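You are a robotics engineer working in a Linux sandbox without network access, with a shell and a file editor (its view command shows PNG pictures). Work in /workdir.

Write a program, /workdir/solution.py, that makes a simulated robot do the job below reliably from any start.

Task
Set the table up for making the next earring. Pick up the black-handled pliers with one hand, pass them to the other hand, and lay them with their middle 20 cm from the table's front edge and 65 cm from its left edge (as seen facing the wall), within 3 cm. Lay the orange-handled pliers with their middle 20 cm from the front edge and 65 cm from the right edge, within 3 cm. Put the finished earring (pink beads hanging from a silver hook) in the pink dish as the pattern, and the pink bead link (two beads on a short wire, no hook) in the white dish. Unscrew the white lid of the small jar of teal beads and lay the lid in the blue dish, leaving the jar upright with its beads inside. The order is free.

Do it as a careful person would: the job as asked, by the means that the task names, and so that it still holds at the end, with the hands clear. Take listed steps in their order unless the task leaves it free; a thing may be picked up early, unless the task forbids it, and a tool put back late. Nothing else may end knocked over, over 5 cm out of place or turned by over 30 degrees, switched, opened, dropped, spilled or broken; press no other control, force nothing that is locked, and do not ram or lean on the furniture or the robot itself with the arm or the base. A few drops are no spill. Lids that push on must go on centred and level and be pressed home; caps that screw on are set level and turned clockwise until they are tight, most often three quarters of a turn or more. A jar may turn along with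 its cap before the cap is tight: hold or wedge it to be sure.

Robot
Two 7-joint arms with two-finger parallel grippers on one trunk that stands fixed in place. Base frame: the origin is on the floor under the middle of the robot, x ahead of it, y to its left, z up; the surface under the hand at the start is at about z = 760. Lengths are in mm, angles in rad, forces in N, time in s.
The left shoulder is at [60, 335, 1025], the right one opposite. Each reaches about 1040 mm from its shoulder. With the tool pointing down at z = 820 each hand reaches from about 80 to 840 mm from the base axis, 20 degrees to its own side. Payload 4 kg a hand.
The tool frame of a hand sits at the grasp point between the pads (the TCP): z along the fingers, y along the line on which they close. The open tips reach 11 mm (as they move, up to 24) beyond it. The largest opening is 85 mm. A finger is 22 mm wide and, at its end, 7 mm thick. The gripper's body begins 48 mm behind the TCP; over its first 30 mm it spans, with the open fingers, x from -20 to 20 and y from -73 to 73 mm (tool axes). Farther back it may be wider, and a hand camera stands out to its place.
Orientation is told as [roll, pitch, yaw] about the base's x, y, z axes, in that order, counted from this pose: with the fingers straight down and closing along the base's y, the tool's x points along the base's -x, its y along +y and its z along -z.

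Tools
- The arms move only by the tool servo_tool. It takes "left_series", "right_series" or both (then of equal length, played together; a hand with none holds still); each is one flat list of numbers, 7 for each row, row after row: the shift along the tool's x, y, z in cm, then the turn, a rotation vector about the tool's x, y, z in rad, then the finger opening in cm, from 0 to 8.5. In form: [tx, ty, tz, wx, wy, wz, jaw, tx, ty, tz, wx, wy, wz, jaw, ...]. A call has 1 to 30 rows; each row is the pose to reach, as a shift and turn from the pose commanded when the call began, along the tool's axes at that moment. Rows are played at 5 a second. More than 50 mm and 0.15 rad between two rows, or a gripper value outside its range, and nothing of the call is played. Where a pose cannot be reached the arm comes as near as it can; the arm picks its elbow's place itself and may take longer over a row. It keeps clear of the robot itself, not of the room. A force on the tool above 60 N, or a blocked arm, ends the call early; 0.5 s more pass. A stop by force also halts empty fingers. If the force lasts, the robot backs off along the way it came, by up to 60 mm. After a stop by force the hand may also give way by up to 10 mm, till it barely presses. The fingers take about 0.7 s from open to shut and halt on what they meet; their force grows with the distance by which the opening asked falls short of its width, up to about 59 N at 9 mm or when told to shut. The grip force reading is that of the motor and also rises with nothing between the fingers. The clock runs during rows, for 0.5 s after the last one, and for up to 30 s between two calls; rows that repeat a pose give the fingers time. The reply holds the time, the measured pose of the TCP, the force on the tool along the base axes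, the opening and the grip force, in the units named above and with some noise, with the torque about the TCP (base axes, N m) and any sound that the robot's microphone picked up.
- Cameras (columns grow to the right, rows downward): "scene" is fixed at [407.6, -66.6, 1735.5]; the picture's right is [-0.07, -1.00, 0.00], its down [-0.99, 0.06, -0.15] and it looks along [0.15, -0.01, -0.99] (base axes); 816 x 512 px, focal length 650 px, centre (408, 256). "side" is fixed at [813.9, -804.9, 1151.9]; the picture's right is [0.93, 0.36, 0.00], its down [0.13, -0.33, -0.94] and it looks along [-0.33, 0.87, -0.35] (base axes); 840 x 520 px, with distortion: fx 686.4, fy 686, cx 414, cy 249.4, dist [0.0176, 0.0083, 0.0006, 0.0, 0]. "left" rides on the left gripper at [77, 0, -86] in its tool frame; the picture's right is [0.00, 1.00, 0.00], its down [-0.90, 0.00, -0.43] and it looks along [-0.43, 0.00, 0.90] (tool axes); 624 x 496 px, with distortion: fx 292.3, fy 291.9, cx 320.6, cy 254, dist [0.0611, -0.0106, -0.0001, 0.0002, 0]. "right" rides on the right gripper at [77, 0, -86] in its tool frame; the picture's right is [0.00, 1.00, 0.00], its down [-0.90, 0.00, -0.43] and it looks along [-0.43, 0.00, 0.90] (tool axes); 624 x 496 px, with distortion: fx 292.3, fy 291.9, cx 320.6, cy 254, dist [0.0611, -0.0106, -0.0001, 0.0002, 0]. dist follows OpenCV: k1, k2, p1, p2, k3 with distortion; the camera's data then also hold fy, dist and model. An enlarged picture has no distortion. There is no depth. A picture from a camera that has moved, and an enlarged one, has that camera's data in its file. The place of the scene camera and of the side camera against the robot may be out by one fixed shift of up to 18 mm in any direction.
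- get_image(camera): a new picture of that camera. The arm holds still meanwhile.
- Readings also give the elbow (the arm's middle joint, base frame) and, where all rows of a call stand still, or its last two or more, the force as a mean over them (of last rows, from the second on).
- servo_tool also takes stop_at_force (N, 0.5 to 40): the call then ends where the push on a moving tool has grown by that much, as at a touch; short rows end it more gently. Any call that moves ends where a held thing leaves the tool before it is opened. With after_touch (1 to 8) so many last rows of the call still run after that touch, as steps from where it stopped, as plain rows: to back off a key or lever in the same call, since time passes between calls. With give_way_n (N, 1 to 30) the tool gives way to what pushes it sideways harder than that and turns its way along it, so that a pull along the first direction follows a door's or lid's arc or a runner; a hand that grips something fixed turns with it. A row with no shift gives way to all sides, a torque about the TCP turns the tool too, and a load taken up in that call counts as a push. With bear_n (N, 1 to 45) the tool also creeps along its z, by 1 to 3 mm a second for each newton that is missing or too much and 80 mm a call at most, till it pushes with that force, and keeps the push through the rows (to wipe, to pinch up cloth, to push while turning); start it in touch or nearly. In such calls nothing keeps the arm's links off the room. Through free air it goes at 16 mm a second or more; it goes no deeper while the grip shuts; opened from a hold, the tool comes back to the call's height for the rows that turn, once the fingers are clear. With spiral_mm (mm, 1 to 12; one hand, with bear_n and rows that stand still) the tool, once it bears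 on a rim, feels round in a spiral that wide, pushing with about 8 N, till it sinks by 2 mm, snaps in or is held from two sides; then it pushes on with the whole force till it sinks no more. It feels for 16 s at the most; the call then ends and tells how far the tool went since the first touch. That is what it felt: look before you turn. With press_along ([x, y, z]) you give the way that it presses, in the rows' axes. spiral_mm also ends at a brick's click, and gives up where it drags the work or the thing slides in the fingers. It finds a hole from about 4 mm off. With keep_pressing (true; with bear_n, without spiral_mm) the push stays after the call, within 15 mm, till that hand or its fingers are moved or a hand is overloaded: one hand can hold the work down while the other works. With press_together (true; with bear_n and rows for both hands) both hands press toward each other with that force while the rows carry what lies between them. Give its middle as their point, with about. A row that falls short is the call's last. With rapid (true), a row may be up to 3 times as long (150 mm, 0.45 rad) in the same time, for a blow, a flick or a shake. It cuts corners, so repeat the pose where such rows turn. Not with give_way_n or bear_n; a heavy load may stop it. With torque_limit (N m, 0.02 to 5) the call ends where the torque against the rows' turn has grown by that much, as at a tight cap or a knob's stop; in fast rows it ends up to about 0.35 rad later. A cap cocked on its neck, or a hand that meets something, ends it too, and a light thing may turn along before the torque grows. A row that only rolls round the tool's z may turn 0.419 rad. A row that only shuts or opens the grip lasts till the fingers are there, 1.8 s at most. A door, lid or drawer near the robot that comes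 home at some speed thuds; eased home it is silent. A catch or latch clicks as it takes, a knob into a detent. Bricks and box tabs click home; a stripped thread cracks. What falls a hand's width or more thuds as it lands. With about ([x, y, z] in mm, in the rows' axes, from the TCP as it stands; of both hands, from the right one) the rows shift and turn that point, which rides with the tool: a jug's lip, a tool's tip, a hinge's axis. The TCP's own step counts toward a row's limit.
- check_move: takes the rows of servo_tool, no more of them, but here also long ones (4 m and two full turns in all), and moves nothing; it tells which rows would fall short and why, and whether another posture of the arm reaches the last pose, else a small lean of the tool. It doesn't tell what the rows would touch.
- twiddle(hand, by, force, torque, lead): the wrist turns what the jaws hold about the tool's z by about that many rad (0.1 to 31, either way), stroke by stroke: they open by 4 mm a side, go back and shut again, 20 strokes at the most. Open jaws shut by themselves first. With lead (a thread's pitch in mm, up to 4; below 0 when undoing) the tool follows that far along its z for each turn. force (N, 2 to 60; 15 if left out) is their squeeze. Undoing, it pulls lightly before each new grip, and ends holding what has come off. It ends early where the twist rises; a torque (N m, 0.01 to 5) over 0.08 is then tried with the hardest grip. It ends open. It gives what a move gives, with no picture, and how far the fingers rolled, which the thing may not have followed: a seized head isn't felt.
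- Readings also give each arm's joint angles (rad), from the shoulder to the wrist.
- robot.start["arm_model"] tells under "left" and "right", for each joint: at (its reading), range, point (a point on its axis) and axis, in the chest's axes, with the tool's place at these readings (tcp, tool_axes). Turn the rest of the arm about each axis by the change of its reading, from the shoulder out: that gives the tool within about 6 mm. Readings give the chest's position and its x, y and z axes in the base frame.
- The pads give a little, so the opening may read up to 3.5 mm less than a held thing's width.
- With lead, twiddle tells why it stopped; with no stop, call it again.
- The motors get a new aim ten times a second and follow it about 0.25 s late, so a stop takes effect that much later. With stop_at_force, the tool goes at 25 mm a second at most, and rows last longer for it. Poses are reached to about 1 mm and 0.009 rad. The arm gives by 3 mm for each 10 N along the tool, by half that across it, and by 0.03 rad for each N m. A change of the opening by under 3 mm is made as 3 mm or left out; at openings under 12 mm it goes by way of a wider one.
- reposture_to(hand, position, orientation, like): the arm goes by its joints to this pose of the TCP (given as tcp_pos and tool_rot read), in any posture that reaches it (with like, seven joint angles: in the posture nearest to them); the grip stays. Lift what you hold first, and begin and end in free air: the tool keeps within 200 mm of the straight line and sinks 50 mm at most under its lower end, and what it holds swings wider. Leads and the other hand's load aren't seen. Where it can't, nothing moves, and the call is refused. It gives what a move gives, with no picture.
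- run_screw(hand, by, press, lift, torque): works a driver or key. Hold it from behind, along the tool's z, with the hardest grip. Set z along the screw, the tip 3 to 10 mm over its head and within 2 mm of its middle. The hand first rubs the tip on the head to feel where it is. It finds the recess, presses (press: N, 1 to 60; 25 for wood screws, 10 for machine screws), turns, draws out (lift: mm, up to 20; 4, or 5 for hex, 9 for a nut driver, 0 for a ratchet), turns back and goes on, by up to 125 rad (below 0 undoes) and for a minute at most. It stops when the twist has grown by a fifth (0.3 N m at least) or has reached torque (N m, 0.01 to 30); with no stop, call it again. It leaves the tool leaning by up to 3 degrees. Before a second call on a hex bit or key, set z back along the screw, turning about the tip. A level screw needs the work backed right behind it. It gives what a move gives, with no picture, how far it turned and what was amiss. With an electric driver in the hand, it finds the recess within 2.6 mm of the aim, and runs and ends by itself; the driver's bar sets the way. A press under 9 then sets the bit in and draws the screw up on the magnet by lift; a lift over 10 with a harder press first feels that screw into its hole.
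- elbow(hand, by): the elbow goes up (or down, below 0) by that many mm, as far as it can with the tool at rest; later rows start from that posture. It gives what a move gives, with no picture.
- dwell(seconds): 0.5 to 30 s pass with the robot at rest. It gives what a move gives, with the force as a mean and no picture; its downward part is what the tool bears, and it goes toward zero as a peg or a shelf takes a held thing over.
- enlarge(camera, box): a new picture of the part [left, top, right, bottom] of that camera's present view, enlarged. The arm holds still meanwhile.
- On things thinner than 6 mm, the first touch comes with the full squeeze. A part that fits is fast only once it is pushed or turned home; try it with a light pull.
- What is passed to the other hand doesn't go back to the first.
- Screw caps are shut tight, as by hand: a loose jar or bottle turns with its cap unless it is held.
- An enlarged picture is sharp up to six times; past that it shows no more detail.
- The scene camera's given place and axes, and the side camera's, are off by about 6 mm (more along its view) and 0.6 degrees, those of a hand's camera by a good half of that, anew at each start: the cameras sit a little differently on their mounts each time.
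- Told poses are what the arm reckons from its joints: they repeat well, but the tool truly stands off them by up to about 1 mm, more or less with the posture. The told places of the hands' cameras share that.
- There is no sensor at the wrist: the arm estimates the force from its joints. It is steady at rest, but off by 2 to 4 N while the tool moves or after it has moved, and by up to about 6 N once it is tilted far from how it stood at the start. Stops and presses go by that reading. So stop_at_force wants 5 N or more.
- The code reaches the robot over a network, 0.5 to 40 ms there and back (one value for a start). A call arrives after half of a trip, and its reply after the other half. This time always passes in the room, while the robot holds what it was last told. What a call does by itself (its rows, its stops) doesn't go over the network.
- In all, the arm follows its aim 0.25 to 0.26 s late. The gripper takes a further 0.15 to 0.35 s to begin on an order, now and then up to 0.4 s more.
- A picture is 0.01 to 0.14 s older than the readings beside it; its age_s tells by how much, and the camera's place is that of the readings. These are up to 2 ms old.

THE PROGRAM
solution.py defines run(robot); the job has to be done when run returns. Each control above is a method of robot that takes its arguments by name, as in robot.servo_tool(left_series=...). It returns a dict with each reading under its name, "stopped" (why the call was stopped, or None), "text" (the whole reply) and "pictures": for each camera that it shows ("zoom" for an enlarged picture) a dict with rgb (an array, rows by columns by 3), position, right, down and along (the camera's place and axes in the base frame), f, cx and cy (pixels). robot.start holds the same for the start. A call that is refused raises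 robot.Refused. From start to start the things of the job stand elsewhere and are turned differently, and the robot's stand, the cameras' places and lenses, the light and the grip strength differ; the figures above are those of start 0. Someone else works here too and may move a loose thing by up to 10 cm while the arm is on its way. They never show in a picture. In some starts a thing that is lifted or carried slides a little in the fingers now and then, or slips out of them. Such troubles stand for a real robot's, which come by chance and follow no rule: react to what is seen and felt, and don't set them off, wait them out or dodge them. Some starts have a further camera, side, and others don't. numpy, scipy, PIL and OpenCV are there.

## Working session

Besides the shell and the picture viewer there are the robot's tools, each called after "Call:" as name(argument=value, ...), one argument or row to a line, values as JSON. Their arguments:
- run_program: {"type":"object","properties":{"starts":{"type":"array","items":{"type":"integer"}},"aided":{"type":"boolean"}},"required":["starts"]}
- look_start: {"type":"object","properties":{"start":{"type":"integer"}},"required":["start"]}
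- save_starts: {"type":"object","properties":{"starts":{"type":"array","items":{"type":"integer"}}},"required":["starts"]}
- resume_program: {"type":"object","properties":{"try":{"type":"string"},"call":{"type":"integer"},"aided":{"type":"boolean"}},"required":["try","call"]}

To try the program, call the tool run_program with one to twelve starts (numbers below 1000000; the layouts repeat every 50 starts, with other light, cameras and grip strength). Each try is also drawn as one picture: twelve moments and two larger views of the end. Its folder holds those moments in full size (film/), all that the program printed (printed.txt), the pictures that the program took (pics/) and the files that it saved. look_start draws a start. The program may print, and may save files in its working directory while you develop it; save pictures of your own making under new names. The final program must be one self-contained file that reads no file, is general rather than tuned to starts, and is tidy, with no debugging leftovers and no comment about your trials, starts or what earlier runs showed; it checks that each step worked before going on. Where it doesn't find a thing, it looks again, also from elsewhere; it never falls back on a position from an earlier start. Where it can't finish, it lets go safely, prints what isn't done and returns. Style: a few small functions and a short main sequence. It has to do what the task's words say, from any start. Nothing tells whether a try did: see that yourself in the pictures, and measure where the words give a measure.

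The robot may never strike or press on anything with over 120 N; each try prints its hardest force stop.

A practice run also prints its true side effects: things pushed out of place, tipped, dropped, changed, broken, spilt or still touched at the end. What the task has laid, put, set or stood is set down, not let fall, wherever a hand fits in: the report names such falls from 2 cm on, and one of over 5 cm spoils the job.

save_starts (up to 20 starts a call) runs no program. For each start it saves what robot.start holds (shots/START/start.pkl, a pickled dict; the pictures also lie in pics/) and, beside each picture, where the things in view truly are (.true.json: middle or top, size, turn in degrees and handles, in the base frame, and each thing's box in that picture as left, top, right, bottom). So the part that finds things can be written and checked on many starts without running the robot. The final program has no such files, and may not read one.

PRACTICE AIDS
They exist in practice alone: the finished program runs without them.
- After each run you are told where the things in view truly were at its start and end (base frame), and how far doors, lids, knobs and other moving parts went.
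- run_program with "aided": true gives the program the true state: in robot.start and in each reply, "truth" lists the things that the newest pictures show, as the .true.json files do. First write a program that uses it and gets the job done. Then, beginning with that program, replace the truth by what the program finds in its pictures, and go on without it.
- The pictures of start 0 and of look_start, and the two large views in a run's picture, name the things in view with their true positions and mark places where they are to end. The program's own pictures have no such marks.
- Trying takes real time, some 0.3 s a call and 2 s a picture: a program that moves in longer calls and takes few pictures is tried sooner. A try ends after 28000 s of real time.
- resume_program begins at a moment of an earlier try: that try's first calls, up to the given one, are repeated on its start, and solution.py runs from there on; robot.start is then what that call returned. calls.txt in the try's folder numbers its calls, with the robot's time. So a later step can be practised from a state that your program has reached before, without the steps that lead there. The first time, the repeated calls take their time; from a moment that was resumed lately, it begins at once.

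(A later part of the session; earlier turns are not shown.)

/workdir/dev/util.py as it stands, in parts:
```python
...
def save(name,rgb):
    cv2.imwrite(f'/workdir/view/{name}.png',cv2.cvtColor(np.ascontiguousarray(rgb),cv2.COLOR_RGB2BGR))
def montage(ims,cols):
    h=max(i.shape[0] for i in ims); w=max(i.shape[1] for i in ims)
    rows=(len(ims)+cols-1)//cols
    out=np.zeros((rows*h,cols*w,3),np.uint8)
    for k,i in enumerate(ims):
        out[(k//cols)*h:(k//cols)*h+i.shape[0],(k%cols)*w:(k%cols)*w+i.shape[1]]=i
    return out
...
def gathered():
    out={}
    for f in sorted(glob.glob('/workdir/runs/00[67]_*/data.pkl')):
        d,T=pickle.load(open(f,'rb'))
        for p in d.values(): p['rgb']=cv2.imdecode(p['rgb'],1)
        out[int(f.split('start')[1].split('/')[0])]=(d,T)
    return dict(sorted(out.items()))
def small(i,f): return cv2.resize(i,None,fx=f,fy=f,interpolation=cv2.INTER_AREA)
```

View /workdir/view/a.png

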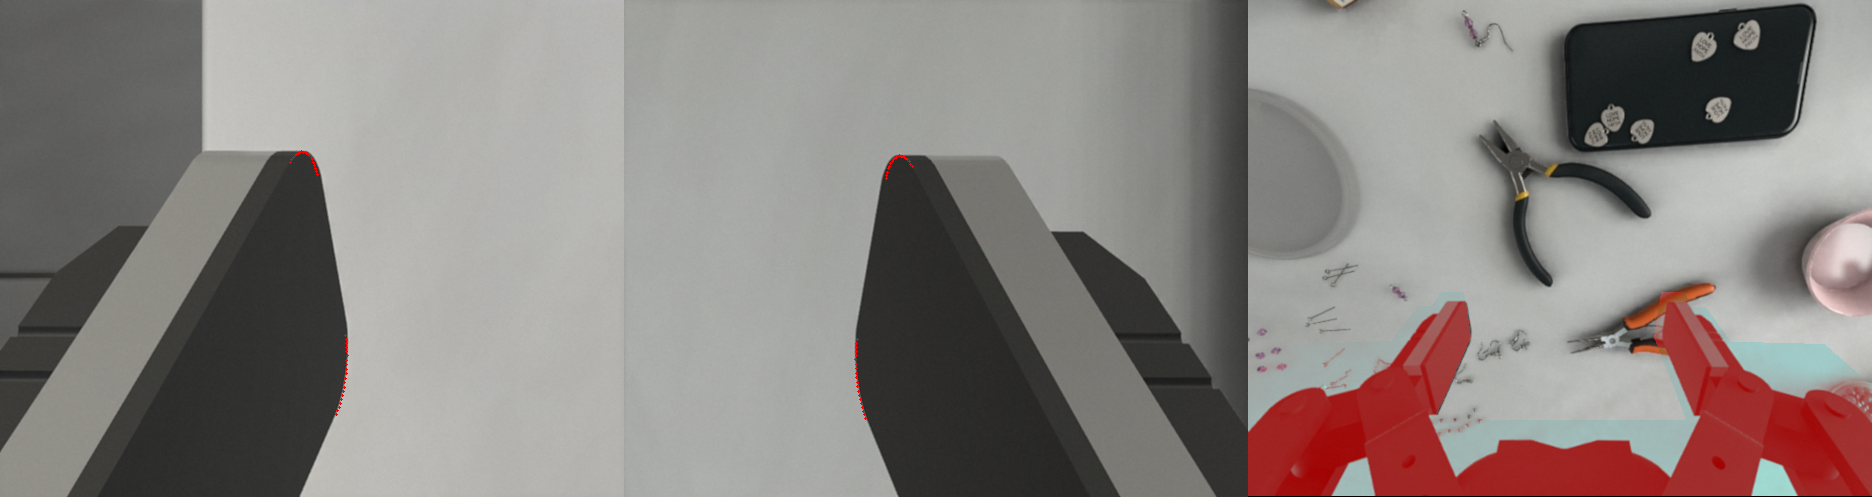

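```bash
cd /workdir; ls; ls dev view runs 2>/dev/null; cat dev/p1_motion.py
```

```text
dev
pics
runs
shots
solution.py
start0
view
dev:
base.py
gather.py
kin_test.py
p1_motion.py
p2_vision.py
t1.py
util.py

runs:
003_start0
004_start0
005_start1
005_start2
006_start16
007_start1
007_start11
007_start19
007_start2
007_start23
007_start5
007_start7

view:
a.png
b.png
c.png
m0.png
m12.png
m16.png
m20.png
m24.png
m28.png
m32.png
m36.png
m4.png
m8.png
"""Sets the table up for the next earring. Lengths in mm, angles in rad, base frame."""
import itertools

import cv2
import numpy as np
from scipy import ndimage
from scipy.optimize import least_squares, minimize
from scipy.spatial.transform import Rotation

TABLE = 760.0
UP = np.array([0.0, 0.0, 1.0])
UPPER_ARM, FOREARM, WRIST_TO_TCP = 420.8, 314.3, 309.5
JOINT_LIMITS = np.array([3.05, 2.2, 3.05, 2.53, 3.05, 2.04, 3.05])
FINGERS_DOWN = np.diag([1.0, -1.0, -1.0])
OPEN = 85.0


def log(*a):  #DEV
    print(*a, file=open('log.txt', 'a'))  #DEV


class Trouble(Exception):
    """A step went wrong in a way that a fresh look and another try may mend."""


# ---------------------------------------------------------------- geometry

def unit(angle):
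    return np.array([np.cos(angle), np.sin(angle)])


def bearing(v):
    return np.arctan2(v[1], v[0])


def wrap(angle):
    return (angle + np.pi) % (2 * np.pi) - np.pi


def above(xy, height):
    """The points at this height over the table."""
    xy = np.asarray(xy, float)[..., :2]
    return np.concatenate([xy, np.broadcast_to(TABLE + height, xy.shape[:-1])[..., None]], -1)


def attitude(heading, tilt, roll=0.0):
    """Tool axes with the camera's side facing `heading` and the fingers leaning that way by `tilt`."""
    return Rotation.from_euler("ZYX", [heading, -tilt, roll]).as_matrix() @ FINGERS_DOWN


def angles_of(axes):
    return Rotation.from_matrix(axes @ FINGERS_DOWN).as_euler("ZYX") * [1, -1, 1]


def tip_reach(opening):
    """How far the fingertips stand beyond the TCP."""
    return np.sqrt(57.15 ** 2 - (opening / 2 - 5.6) ** 2) - 32.85


# ---------------------------------------------------------------- arms

class Arm:
    def __init__(self, robot, name, readings):
        self.robot, self.name, self.readings = robot, name, readings
        self.side = 1 if name == "left" else -1
        self.shoulder = np.array([60.0, 335.0 * self.side, 1025.0])
        self.jaw = OPEN
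        self.mount = np.zeros(4)

    def read(self, what):
        return np.array(self.readings[f"{self.name}_{what}"])

    @property
    def position(self):
        return self.read("tcp_pos")

    @property
    def axes(self):
        return Rotation.from_euler("xyz", self.read("tool_rot")).as_matrix() @ np.diag([-1.0, 1.0, -1.0])

    def outward(self, point):
        return bearing(point[:2] - self.shoulder[:2])

    def stretch(self, position, axes):
        """Distance from the shoulder to the wrist."""
        return np.linalg.norm(position - WRIST_TO_TCP * axes[:, 2] - self.shoulder)

    def posture(self, position, axes):
        """Joint angles for this pose with the elbow up and far from the limits, and the room left."""
        span = self.stretch(position, axes)
        if not 260 < span < UPPER_ARM + FOREARM - 8:
            return None, -1.0
        line = (position - WRIST_TO_TCP * axes[:, 2] - self.shoulder) / span
        out = np.cross(UP, line) / np.hypot(*line[:2])
        along = (span ** 2 + UPPER_ARM ** 2 - FOREARM ** 2) / (2 * span)
        options = []
        for swivel in (0.3, 0.7, -0.1):
            off = np.cos(swivel) * np.cross(line, out) + np.sin(swivel) * self.side * out
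            elbow = along * line + np.sqrt(UPPER_ARM ** 2 - along ** 2) * off
            upper, fore, hinge = elbow / UPPER_ARM, (span * line - elbow) / FOREARM, np.cross(off, line)
            frames = [np.stack([np.cross(hinge, z), hinge, z], 1) for z in (upper, fore)]
            first, last = Rotation.from_matrix([frames[0], frames[1].T @ axes * [-1, -1, 1]]).as_euler("ZYZ")
            for wrist in (last, wrap(last * [1, -1, 1] + [np.pi, 0, np.pi])):
                options.append(np.r_[first, np.arccos(upper @ fore), wrist])
        room = [min(np.min(JOINT_LIMITS - np.abs(q)), 0.6) - 0.01 * k for k, q in enumerate(options)]
        signs = [-self.side, 1, self.side, 1, self.side, 1, self.side]
        return options[int(np.argmax(room))] * signs, max(room)

    def rows(self, poses):
        """servo_tool's rows for (position, axes, opening) triples."""
        here, axes = self.position, self.axes
        rows, turn = [], np.zeros(3)
        for p, a, jaw in poses:
            short = Rotation.from_matrix(axes.T @ a).as_rotvec()
            long = short * (1 - 2 * np.pi / max(np.linalg.norm(short), 1e-9))
            turn = min(short, long, key=lambda v: np.linalg.norm(v - turn))
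            rows += [*(axes.T @ (p - here) / 10), *turn, jaw / 10]
        return {f"{self.name}_series": [float(v) for v in rows]}

    def line(self, position, axes, step, winding=0):
        """Poses on the straight way to this one, at most `step` apart."""
        start, first = self.position, angles_of(self.axes)
        turn = wrap(angles_of(axes) - first) + [2 * np.pi * winding, 0, 0]
        sweep = np.linalg.norm(turn)
        count = int(max(np.linalg.norm(position - start) / step, sweep / 0.13)) + 1
        return [(start + t * (position - start), attitude(*(first + t * turn)), self.jaw)
                for t in np.arange(1, count + 1) / count]

    def play(self, poses, **options):
        """Moves through the poses; gives the reason of an early stop, or None."""
        for k in range(0, len(poses), 22):
            reply = self.robot.servo_tool(**self.rows(poses[k:k + 22]), **options)
            self.readings.update(reply)
            if reply["stopped"]:
                return reply["stopped"]
        return None

    def move(self, position, axes=None, step=30.0, **options):
        poses = self.line(position, self.axes if axes is None else axes, step)
        return self.play(poses + poses[-1:], **options)

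    def grip(self, opening):
        self.jaw = opening
        self.play([(self.position, self.axes, opening)] * 3)
        return float(self.read("opening"))

    def in_reach(self, poses):
        text = self.robot.check_move(**self.rows(poses))["text"]
        if "fall short" in text: log('check', self.name, text)  #DEV
        return "fall short" not in text

    def travel(self, position, axes, then=()):
        """Goes through free air to a pose from which the poses `then` can follow."""
        sequel = [(p, a, self.jaw) for p, a in then]
        for winding in (0, -np.sign(wrap(angles_of(axes)[0] - angles_of(self.axes)[0]))):
            poses = self.line(position, axes, 40.0, winding)
            if self.in_reach(poses[::-1][::len(poses) // 20 + 1][::-1] + sequel):
                return self.play(poses + poses[-1:])
        joints, _ = self.posture(position, axes)
        if joints is None:
            raise Trouble("out of reach")
        log('reposture', self.name, np.round(joints, 2))  #DEV
        rpy = Rotation.from_matrix(axes * [-1, 1, -1]).as_euler("xyz")
        self.readings.update(self.robot.reposture_to(hand=self.name, position=position.tolist(),
                                                     orientation=rpy.tolist(), like=joints.tolist()))
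        return self.readings["stopped"]
```

```bash
cd /workdir; cat dev/p2_vision.py; cat dev/util.py; cat dev/gather.py; cat dev/t1.py
```

```text
# ---------------------------------------------------------------- pictures

def project(picture, points):
    """Pixel (column, row) of base-frame points."""
    rays = points - picture["position"]
    flat = np.stack([rays @ picture["right"], rays @ picture["down"]], -1)
    flat /= np.maximum(rays @ picture["along"], 1.0)[..., None]
    k1, k2 = picture.get("dist", (0, 0))[:2]
    r2 = np.minimum((flat ** 2).sum(-1, keepdims=True), 3.0)
    focal = [picture["f"], picture.get("fy", picture["f"])]
    return flat * (1 + k1 * r2 + k2 * r2 ** 2) * focal + [picture["cx"] - 0.5, picture["cy"] - 0.5]


def remount(picture, mount):
    """The picture with its camera shifted along its own axes and rolled by `mount`."""
    axes = np.stack([picture["right"], picture["down"], picture["along"]], 1)
    right, down, _ = (axes @ Rotation.from_euler("z", mount[3]).as_matrix()).T
    return dict(picture, position=picture["position"] + axes @ mount[:3], right=right, down=down)


def hand_boxes(opening):
    """The hand as boxes (x, y, z ranges) in the tool frame, from the fingertips back."""
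    tip, half = tip_reach(opening), opening / 2
    finger = [[(-11, 11), (half, half + 7), (tip - 38, tip)],
              [(-8, 8), (half + 7, half + 14), (tip - 38, tip - 6)],
              [(-19, 19), (half, half + 31), (tip - 62, tip - 38)]]
    mirrored = [[x, (-y[1], -y[0]), z] for x, y, z in finger]
    body = [[(-19, 19), (-72, 72), (-103, tip - 62)], [(-54, 38), (-38, 38), (-230, -85)],
            [(38, 99), (-15, 15), (-125, -84)], [(38, 81), (-47, 47), (-166, -140)]]
    return np.array(finger + mirrored + body, float)


def box_points(boxes, count):
    return np.array([list(itertools.product(*np.linspace(b[:, 0], b[:, 1], count, axis=1))) for b in boxes])


def past_hand(picture, position, axes, opening):
    """Mask of the pixels that the camera's own hand leaves free."""
    free = np.ones(picture["rgb"].shape[:2], np.uint8)
    boxes = hand_boxes(opening)[:7] + [-1.0, 1.0]
    for points in project(picture, position + box_points(boxes, 4) @ axes.T):
        cv2.fillConvexPoly(free, cv2.convexHull(points.astype(np.int32)), 0)
    return free


def pad_outline(opening, side):
    """The rounded end of a pad's inner face, in the tool frame."""
    arc = np.linspace(0, np.pi, 40)
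    x = PAD_CORNER * np.cos(arc) + np.sign(np.cos(arc)) * (11 - PAD_CORNER)
    z = tip_reach(opening) - PAD_CORNER * (1 - np.sin(arc))
    return np.stack([x, np.full(40, side * opening / 2), z], 1)


def pad_pixels(picture, side):
    """Pixels of the dark pad face in an enlarged picture of a fingertip."""
    grey = cv2.GaussianBlur(picture["rgb"].mean(2), (0, 0), 1.2)
    dark, light = np.percentile(grey, [4, 75])
    labels, _ = ndimage.label(ndimage.binary_opening(grey < dark + 0.4 * (light - dark), iterations=3))
    sizes = np.bincount(labels.ravel())[1:]
    return np.argwhere(labels == 1 + np.argmax(sizes))[:, ::-1]


def fit_mount(pictures, position, axes, opening):
    """The camera's correction that puts both fingertips where they are seen."""
    def extremes(pixels, side):
        return np.array([pixels[:, 1].min(), (side * pixels[:, 0]).min()])

    seen = {side: extremes(pad_pixels(p, side), side) - 0.5 for side, p in pictures.items()}

    def errors(mount):
        return np.concatenate([
            extremes(project(remount(p, mount), position + pad_outline(opening, side) @ axes.T), side) - seen[side]
            for side, p in pictures.items()])

    return least_squares(errors, np.zeros(4), x_scale=[1, 1, 1, 0.01]).x


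class View:
    """A square of one level over the table as seen from above: rows run along x, columns along y.

    `tone` holds the logarithm of each colour against that of the bare table."""

    def __init__(self, picture, centre, radius, cell, height):
        steps = np.arange(-radius, radius + cell / 2, cell)
        self.cell, self.corner = cell, np.asarray(centre[:2]) - radius
        self.xy = centre[:2] + np.stack(np.meshgrid(steps, steps, indexing="ij"), -1)
        pixels = project(picture, above(self.xy, height)).astype(np.float32)
        free = picture.get("free", np.ones(picture["rgb"].shape[:2], np.uint8))
        self.valid = cv2.remap(free, pixels, None, cv2.INTER_NEAREST) > 0
        shrink = picture["f"] * cell / (picture["position"][2] - TABLE)
        rgb = cv2.GaussianBlur(picture["rgb"].astype(np.float32), (0, 0), max(0.4 * shrink, 0.5))
        self.tone = np.log(cv2.remap(rgb, pixels, None, cv2.INTER_LINEAR, borderMode=cv2.BORDER_REPLICATE) + 8)
        self.tone -= table_tone(picture["rgb"][free > 0])
        self.tone[~self.valid] = 0

    def mix(self, red, green, blue):
        return self.tone @ np.float32([red, green, blue])

    def sample(self, image, xy):
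        index = np.moveaxis((xy - self.corner) / self.cell, -1, 0)
        return ndimage.map_coordinates(image, index, order=1, mode="nearest")

    def near(self, xy, radius):
        return np.linalg.norm(self.xy - xy[:2], axis=-1) < radius


def table_tone(pixels):
    """The table is the commonest of the brighter colours."""
    tones = np.log(pixels.reshape(-1, 3)[::7].astype(np.float32) + 8)
    grey = tones.mean(1)
    return np.median(tones[grey > np.percentile(grey, 40)], 0)
import pickle, json, numpy as np, cv2
def load(n):
    s=pickle.load(open(f'/workdir/shots/{n}/start.pkl','rb'))
    return s
def truth(n,cam='scene'):
    return json.load(open(f'/workdir/shots/{n}/pics/000_{cam}.true.json'))['things']
def save(name,rgb):
    cv2.imwrite(f'/workdir/view/{name}.png',cv2.cvtColor(np.ascontiguousarray(rgb),cv2.COLOR_RGB2BGR))
def montage(ims,cols):
    h=max(i.shape[0] for i in ims); w=max(i.shape[1] for i in ims)
    rows=(len(ims)+cols-1)//cols
    out=np.zeros((rows*h,cols*w,3),np.uint8)
    for k,i in enumerate(ims):
        out[(k//cols)*h:(k//cols)*h+i.shape[0],(k%cols)*w:(k%cols)*w+i.shape[1]]=i
    return out
import glob
def rundir(k):
    return sorted(glob.glob(f'/workdir/runs/{k:03d}_*'))[0]
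def pk(k,name):
    return pickle.load(open(glob.glob(rundir(k)+f'/**/{name}.pkl',recursive=True)[0],'rb'))
def gathered():
    out={}
    for f in sorted(glob.glob('/workdir/runs/00[67]_*/data.pkl')):
        d,T=pickle.load(open(f,'rb'))
        for p in d.values(): p['rgb']=cv2.imdecode(p['rgb'],1)
        out[int(f.split('start')[1].split('/')[0])]=(d,T)
    return dict(sorted(out.items()))
def small(i,f): return cv2.resize(i,None,fx=f,fy=f,interpolation=cv2.INTER_AREA)

import pickle
def project(c, P):
    d = np.array(P,float)-c['position']
    z = d@c['along']; x = d@c['right']/z; y = d@c['down']/z
    k = c.get('dist',[0,0,0,0,0]); r2 = x*x+y*y; g = 1+k[0]*r2+k[1]*r2*r2
    return np.stack([c['cx']+c['f']*x*g, c['cy']+c.get('fy',c['f'])*y*g],-1)
def run(robot):
    rd = dict(robot.start)
    arms = {h: Arm(robot, h, rd) for h in ('left','right')}
    data = {}; T = {}
    def note(r):
        for t in r.get('truth', []):
            if not any(t.get('centre') == x.get('centre') for x in T.get(t['name'], [])): T.setdefault(t['name'], []).append(t)
    note(robot.start)
    def pic(name, cam, box=None):
        r = robot.get_image(camera=cam) if box is None else robot.enlarge(camera=cam, box=[int(b) for b in box])
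        note(r)
        p = dict(r['pictures'][cam if box is None else 'zoom'])
        out = dict(p); out['rgb'] = cv2.imencode('.png', p['rgb'])[1]
        out['cam'] = cam
        if cam in arms: out['tcp'] = arms[cam].position; out['axes'] = arms[cam].axes; out['opening'] = float(arms[cam].read('opening'))
        data[name] = out
        return p
    def go(a, p, R):
        s = a.travel(np.array(p, float), R)
        log(a.name, np.round(p), np.round(a.position - p, 1), s, a.read('joint angles'), a.read('elbow'), rd['clock'])
    def park(a):
        go(a, [430, 50 + 520*a.side, 1040], attitude(a.side*1.2, .44))
    def look(a, xy, height=220, ahead=70):
        xy = np.array(xy[:2], float); h = a.outward(xy)
        for tilt in (.17, .35, .5, .7):
            R = attitude(h, tilt)
            p = above(xy, 0) - height*(R @ [-.174, 0, .985]) - R @ [77, 0, -86]
            if a.posture(p, R)[1] > .1: break
        go(a, p, R)
    top = np.array(T['work table'][0]['top'])
    for a in arms.values():
        park(a); pic('park_'+a.name, a.name)
        R = attitude(a.side*np.pi/2, .44)
        go(a, above(top[:2] + [-290, a.side*690], 260) - R @ [77, 0, -86], R)
        rd.update(robot.dwell(seconds=.5))
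        p = pic('corner_'+a.name, a.name)
        for s in (-1, 1):
            u, v = project(p, a.position + a.axes @ [0, 42.6*s, 11])
            pic('finger_%s%d' % (a.name, s), a.name, [u-52, v-45, u+52, v+37])
        park(a)
    pic('scene', 'scene')
    for i in range(3):
        for j in range(3):
            pic('tile%d%d' % (i, j), 'scene', [j*258, i*162, j*258+300, i*162+188])
    L, Rr = arms['left'], arms['right']
    if 'bead drop' not in T:
        for y in (0, 200, -200):
            look(L, top[:2] + [200 if y>=0 else 100, y], 250); p = pic('far%d'%y, 'left'); pic('farz%d'%y, 'left', [160, 60, 460, 300])
            if 'bead drop' in T or 'bead earring' in T: break
    if 'bead drop' not in T and 'bead earring' in T: T['bead drop'] = T['bead earring']
    for nm, key, half in (('bead link','link',45), ('bead drop','earring',45), ('flat-nose pliers','black',120)):
        if nm not in T: print('MISSING', nm); continue
        c = np.array(T[nm][0]['centre'], float)
        look(L, c); p = pic(key, 'left')
        u, v = project(p, c); r = half*292/230
        pic(key+'_z', 'left', [u-r*1.25, max(0, v-r), u+r*1.25, v+r])
    look(L, top[:2] + [-200, 100]); pic('goal_black', 'left')
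    park(L)
    for nm, key, half in (('round-nose pliers','orange',110), ('jar lid','jar',60)):
        c = np.array(T[nm][0]['centre'], float)
        look(Rr, c); p = pic(key, 'right')
        u, v = project(p, c); r = half*292/230
        pic(key+'_z', 'right', [u-r*1.25, max(0, v-r), u+r*1.25, v+r])
    look(Rr, top[:2] + [-200, -100]); pic('goal_orange', 'right')
    pickle.dump((data, T), open('data.pkl', 'wb'))
    log([ (k, T[k][0]['centre']) for k in ('bead drop','bead earring') if k in T])
from util import *
exec(open('p1_motion.py').read()+open('p2_vision.py').read())
G=gathered()
def beadc(p,c):
    v=View(p,np.array(c,float),20,.1,3); m=v.mix(.5,-1,.5)>.12
    m=ndimage.binary_opening(m,iterations=3)
    return v.xy[m].mean(0)
for PAD_CORNER in (2.,4.,6.):
    E=[];E0=[];E1=[]
    for n,(d,T) in G.items():
        M={}
        for h in ('left','right'):
            f={s:d['finger_%s%d'%(h,s)] for s in (-1,1)}
            M[h]=fit_mount(f,f[1]['tcp'],f[1]['axes'],f[1]['opening'])
        c=T['bead link'][0]['centre']
        e=beadc(remount(d['link_z'],M['left']),c)-c[:2]; e0=beadc(d['link_z'],c)-c[:2]; e1=beadc(remount(d['link'],M['left']),c)-c[:2]
        E.append(e);E0.append(e0);E1.append(e1-e)
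        if PAD_CORNER==4: print(n,np.round(M['left'],3),np.round(M['right'],3),np.round(e,2),np.round(e0,1))
    print(PAD_CORNER,np.mean(E,0),np.std(E,0),np.mean(E0,0),np.std(E0,0),'full-zoom',np.mean(E1,0),np.std(E1,0))
PAD_CORNER=4.
d,T=G[16]; ims=[]
f={s:d['finger_left%d'%s] for s in (-1,1)}; M=fit_mount(f,f[1]['tcp'],f[1]['axes'],f[1]['opening'])
for s,p in f.items():
    im=p['rgb'].copy()
    for u,v in project(remount(p,M),p['tcp']+pad_outline(p['opening'],s)@p['axes'].T): cv2.circle(im,(int(round(u)),int(round(v))),1,(255,0,0),-1)
    ims.append(im)
p=remount(d['black'],M); fr=past_hand(p,p['tcp'],p['axes'],p['opening']); im=p['rgb'].copy(); im[fr==0,0]=160; ims.append(im)
save('a',montage(ims,3))
```

View /workdir/start0/pics/000_scene.png

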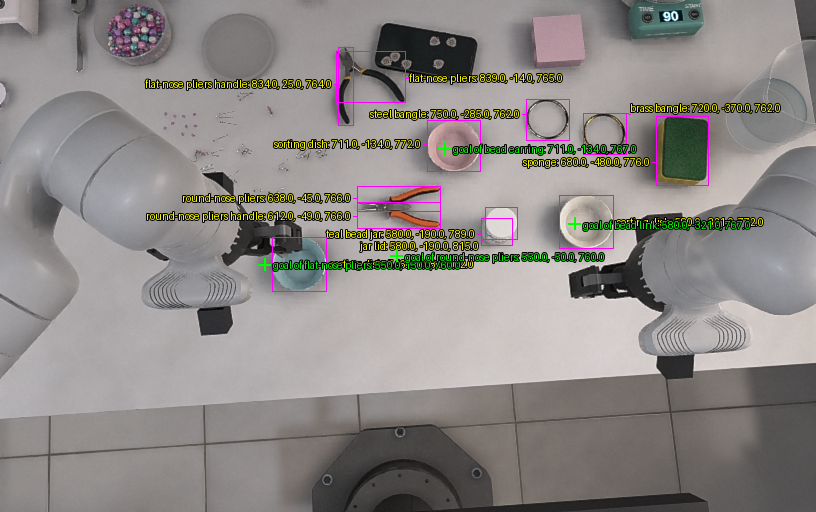

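```bash
cd /workdir/dev; python -c "
from util import *
G=gathered()
d,T=G[5]
print(list(d.keys()))
for k,v in T.items(): print(k,len(v),{a:b for a,b in v[0].items() if a not in('name','box')})
save('a',montage([d[k]['rgb'] for k in ('scene',)]+[d['tile11']['rgb']],2))
print(d['scene']['rgb'].shape,d['tile11']['rgb'].shape,d['link_z']['rgb'].shape)
" | cut -c1-260; nproc; free -g
```

```text
['park_left', 'corner_left', 'finger_left-1', 'finger_left1', 'park_right', 'corner_right', 'finger_right-1', 'finger_right1', 'scene', 'tile00', 'tile01', 'tile02', 'tile10', 'tile11', 'tile12', 'tile20', 'tile21', 'tile22', 'far0', 'farz0', 'link', 'link_z',
flat-nose pliers 1 {'centre': [739.0, 36.0, 765.0], 'size': [103.0, 94.0, 10.0], 'yaw': -90.0, 'tilt': 1, 'foot_top_z': [759.0, 771.0]}
work table 1 {'top': [650.0, 100.0, 760.0], 'size': [1440.0, 740.0], 'yaw': -90.0}
round-nose pliers 1 {'centre': [535.0, 14.0, 766.0], 'size': [129.0, 33.0, 12.0], 'yaw': -90.0, 'tilt': 0, 'foot_top_z': [760.0, 772.0]}
bead earring 2 {'centre': [490.0, 92.0, 761.0], 'size': [20.0, 20.0, 4.0], 'yaw': 169.0, 'tilt': 5, 'foot_top_z': [758.0, 764.0]}
sorting dish 3 {'centre': [710.0, -160.0, 772.0], 'size': [80.0, 78.0, 23.0], 'yaw': -90.0, 'tilt': 0, 'foot_top_z': [760.0, 783.0]}
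bead link 1 {'centre': [694.0, 196.0, 763.0], 'size': [6.0, 18.0, 6.0], 'yaw': 114.0, 'tilt': 5, 'foot_top_z': [760.0, 766.0]}
teal bead jar 1 {'centre': [480.0, -140.0, 789.0], 'size': [46.0, 46.0, 58.0], 'yaw': -90.0, 'tilt': 0, 'foot_top_z': [760.0, 818.0]}
jar lid 1 {'centre': [480.0, -140.0, 815.0], 'size': [45.0, 45.0, 12.0], 'yaw': -90.0, 'tilt': 0, 'foot_top_z': [809.0, 821.0]}
brass bangle 1 {'centre': [620.0, -320.0, 762.0], 'size': [68.0, 68.0, 6.0], 'yaw': -90.0, 'tilt': 0, 'foot_top_z': [759.0, 765.0]}
steel bangle 1 {'centre': [650.0, -235.0, 762.0], 'size': [68.0, 68.0, 6.0], 'yaw': -90.0, 'tilt': 0, 'foot_top_z': [759.0, 765.0]}
ear hook 8 {'centre': [593.0, 255.0, 761.0], 'size': [23.0, 17.0, 4.0], 'yaw': -35.0, 'tilt': 6, 'foot_top_z': [758.0, 764.0]}
head pin 4 {'centre': [568.0, 314.0, 761.0], 'size': [2.0, 41.0, 2.0], 'yaw': 160.0, 'tilt': 1, 'foot_top_z': [760.0, 762.0]}
kitchen scale tare button 1 {'centre': [524.0, 665.0, 779.0], 'handles': [[524.0, 665.0, 781.0]], 'moves': 'slides', 'axis': [0.0, 0.0, -1.0], 'now': -0.0, 'shut_open': [0.0, 2.0]}
sponge 1 {'centre': [580.0, -430.0, 776.0], 'corners': [[629.0, -408.0, 763.0], [541.0, -393.0, 763.0], [531.0, -452.0, 777.0], [619.0, -467.0, 789.0]], 'top_z': 792.0}
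kitchen scale 1 {'centre': [610.0, 720.0, 769.0], 'size': [170.0, 220.0, 18.0], 'yaw': -90.0, 'tilt': 0, 'foot_top_z': [760.0, 778.0]}
round-nose pliers handle 1 {'centre': [509.0, 10.0, 766.0], 'moves': 'turns', 'axis': [0.0, 0.0, 1.0], 'pivot': [525.0, 40.0, 766.0], 'now': -0.0, 'shut_open': [0.0, 15.0]}
water jug 1 {'centre': [630.0, -575.0, 832.0], 'size': [173.0, 120.0, 145.0], 'yaw': -70.0, 'tilt': 0, 'foot_top_z': [760.0, 905.0], 'handles': [[657.0, -651.0, 840.0]]}
flat-nose pliers handle 1 {'centre': [734.0, 75.0, 764.0], 'moves': 'turns', 'axis': [0.02, 0.01, 1.0], 'pivot': [761.0, 68.0, 764.0], 'now': -0.0, 'shut_open': [0.0, 24.0]}
rubber stamp 1 {'centre': [890.0, 120.0, 793.0], 'size': [48.0, 25.0, 67.0], 'yaw': -82.0, 'tilt': 0, 'foot_top_z': [760.0, 827.0]}
heart charm 3 {'centre': [760.0, 9.0, 770.0], 'size': [15.0, 17.0, 1.0], 'yaw': -172.0, 'tilt': 0, 'foot_top_z': [769.0, 770.0]}
bead tub lid 1 {'centre': [801.0, 242.0, 764.0], 'size': [118.0, 118.0, 8.0], 'yaw': -90.0, 'tilt': 0, 'foot_top_z': [760.0, 768.0]}
eye pin 2 {'centre': [720.0, 238.0, 761.0], 'size': [4.0, 18.0, 1.0], 'yaw': -149.0, 'tilt': 3, 'foot_top_z': [760.0, 762.0]}
bead drop 2 {'centre': [490.0, 92.0, 761.0], 'size': [20.0, 20.0, 4.0], 'yaw': 169.0, 'tilt': 5, 'foot_top_z': [758.0, 764.0]}
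pin end 2 {'centre': [676.0, 251.0, 760.0], 'moves': 'turns', 'axis': [0.0, 0.0, 1.0], 'pivot': [676.0, 252.0, 760.0], 'now': -0.0, 'shut_open': [0.0, 85.0]}
spacer bead 5 {'centre': [555.0, 182.0, 762.0], 'size': [3.0, 3.0, 3.0], 'yaw': -20.0, 'tilt': 0, 'foot_top_z': [760.0, 763.0]}
(512, 816, 3) (512, 816, 3) (497, 624, 3)
2
               total        used        free      shared  buff/cache   available
Mem:               3           0           3           0           0           3
Swap:              0           0           0
```

```bash
cd /workdir/dev; python -c "
from util import *
G=gathered()
save('a',montage([small(d['scene']['rgb'],.75) for n,(d,T) in G.items()],3))
save('b',montage([small(d['earring_z']['rgb'],.7) for n,(d,T) in G.items() if 'earring_z' in d],4))
save('c',montage([small(d['orange']['rgb'],.7) for n,(d,T) in G.items()],4))
"
```

```text
(no output)
```

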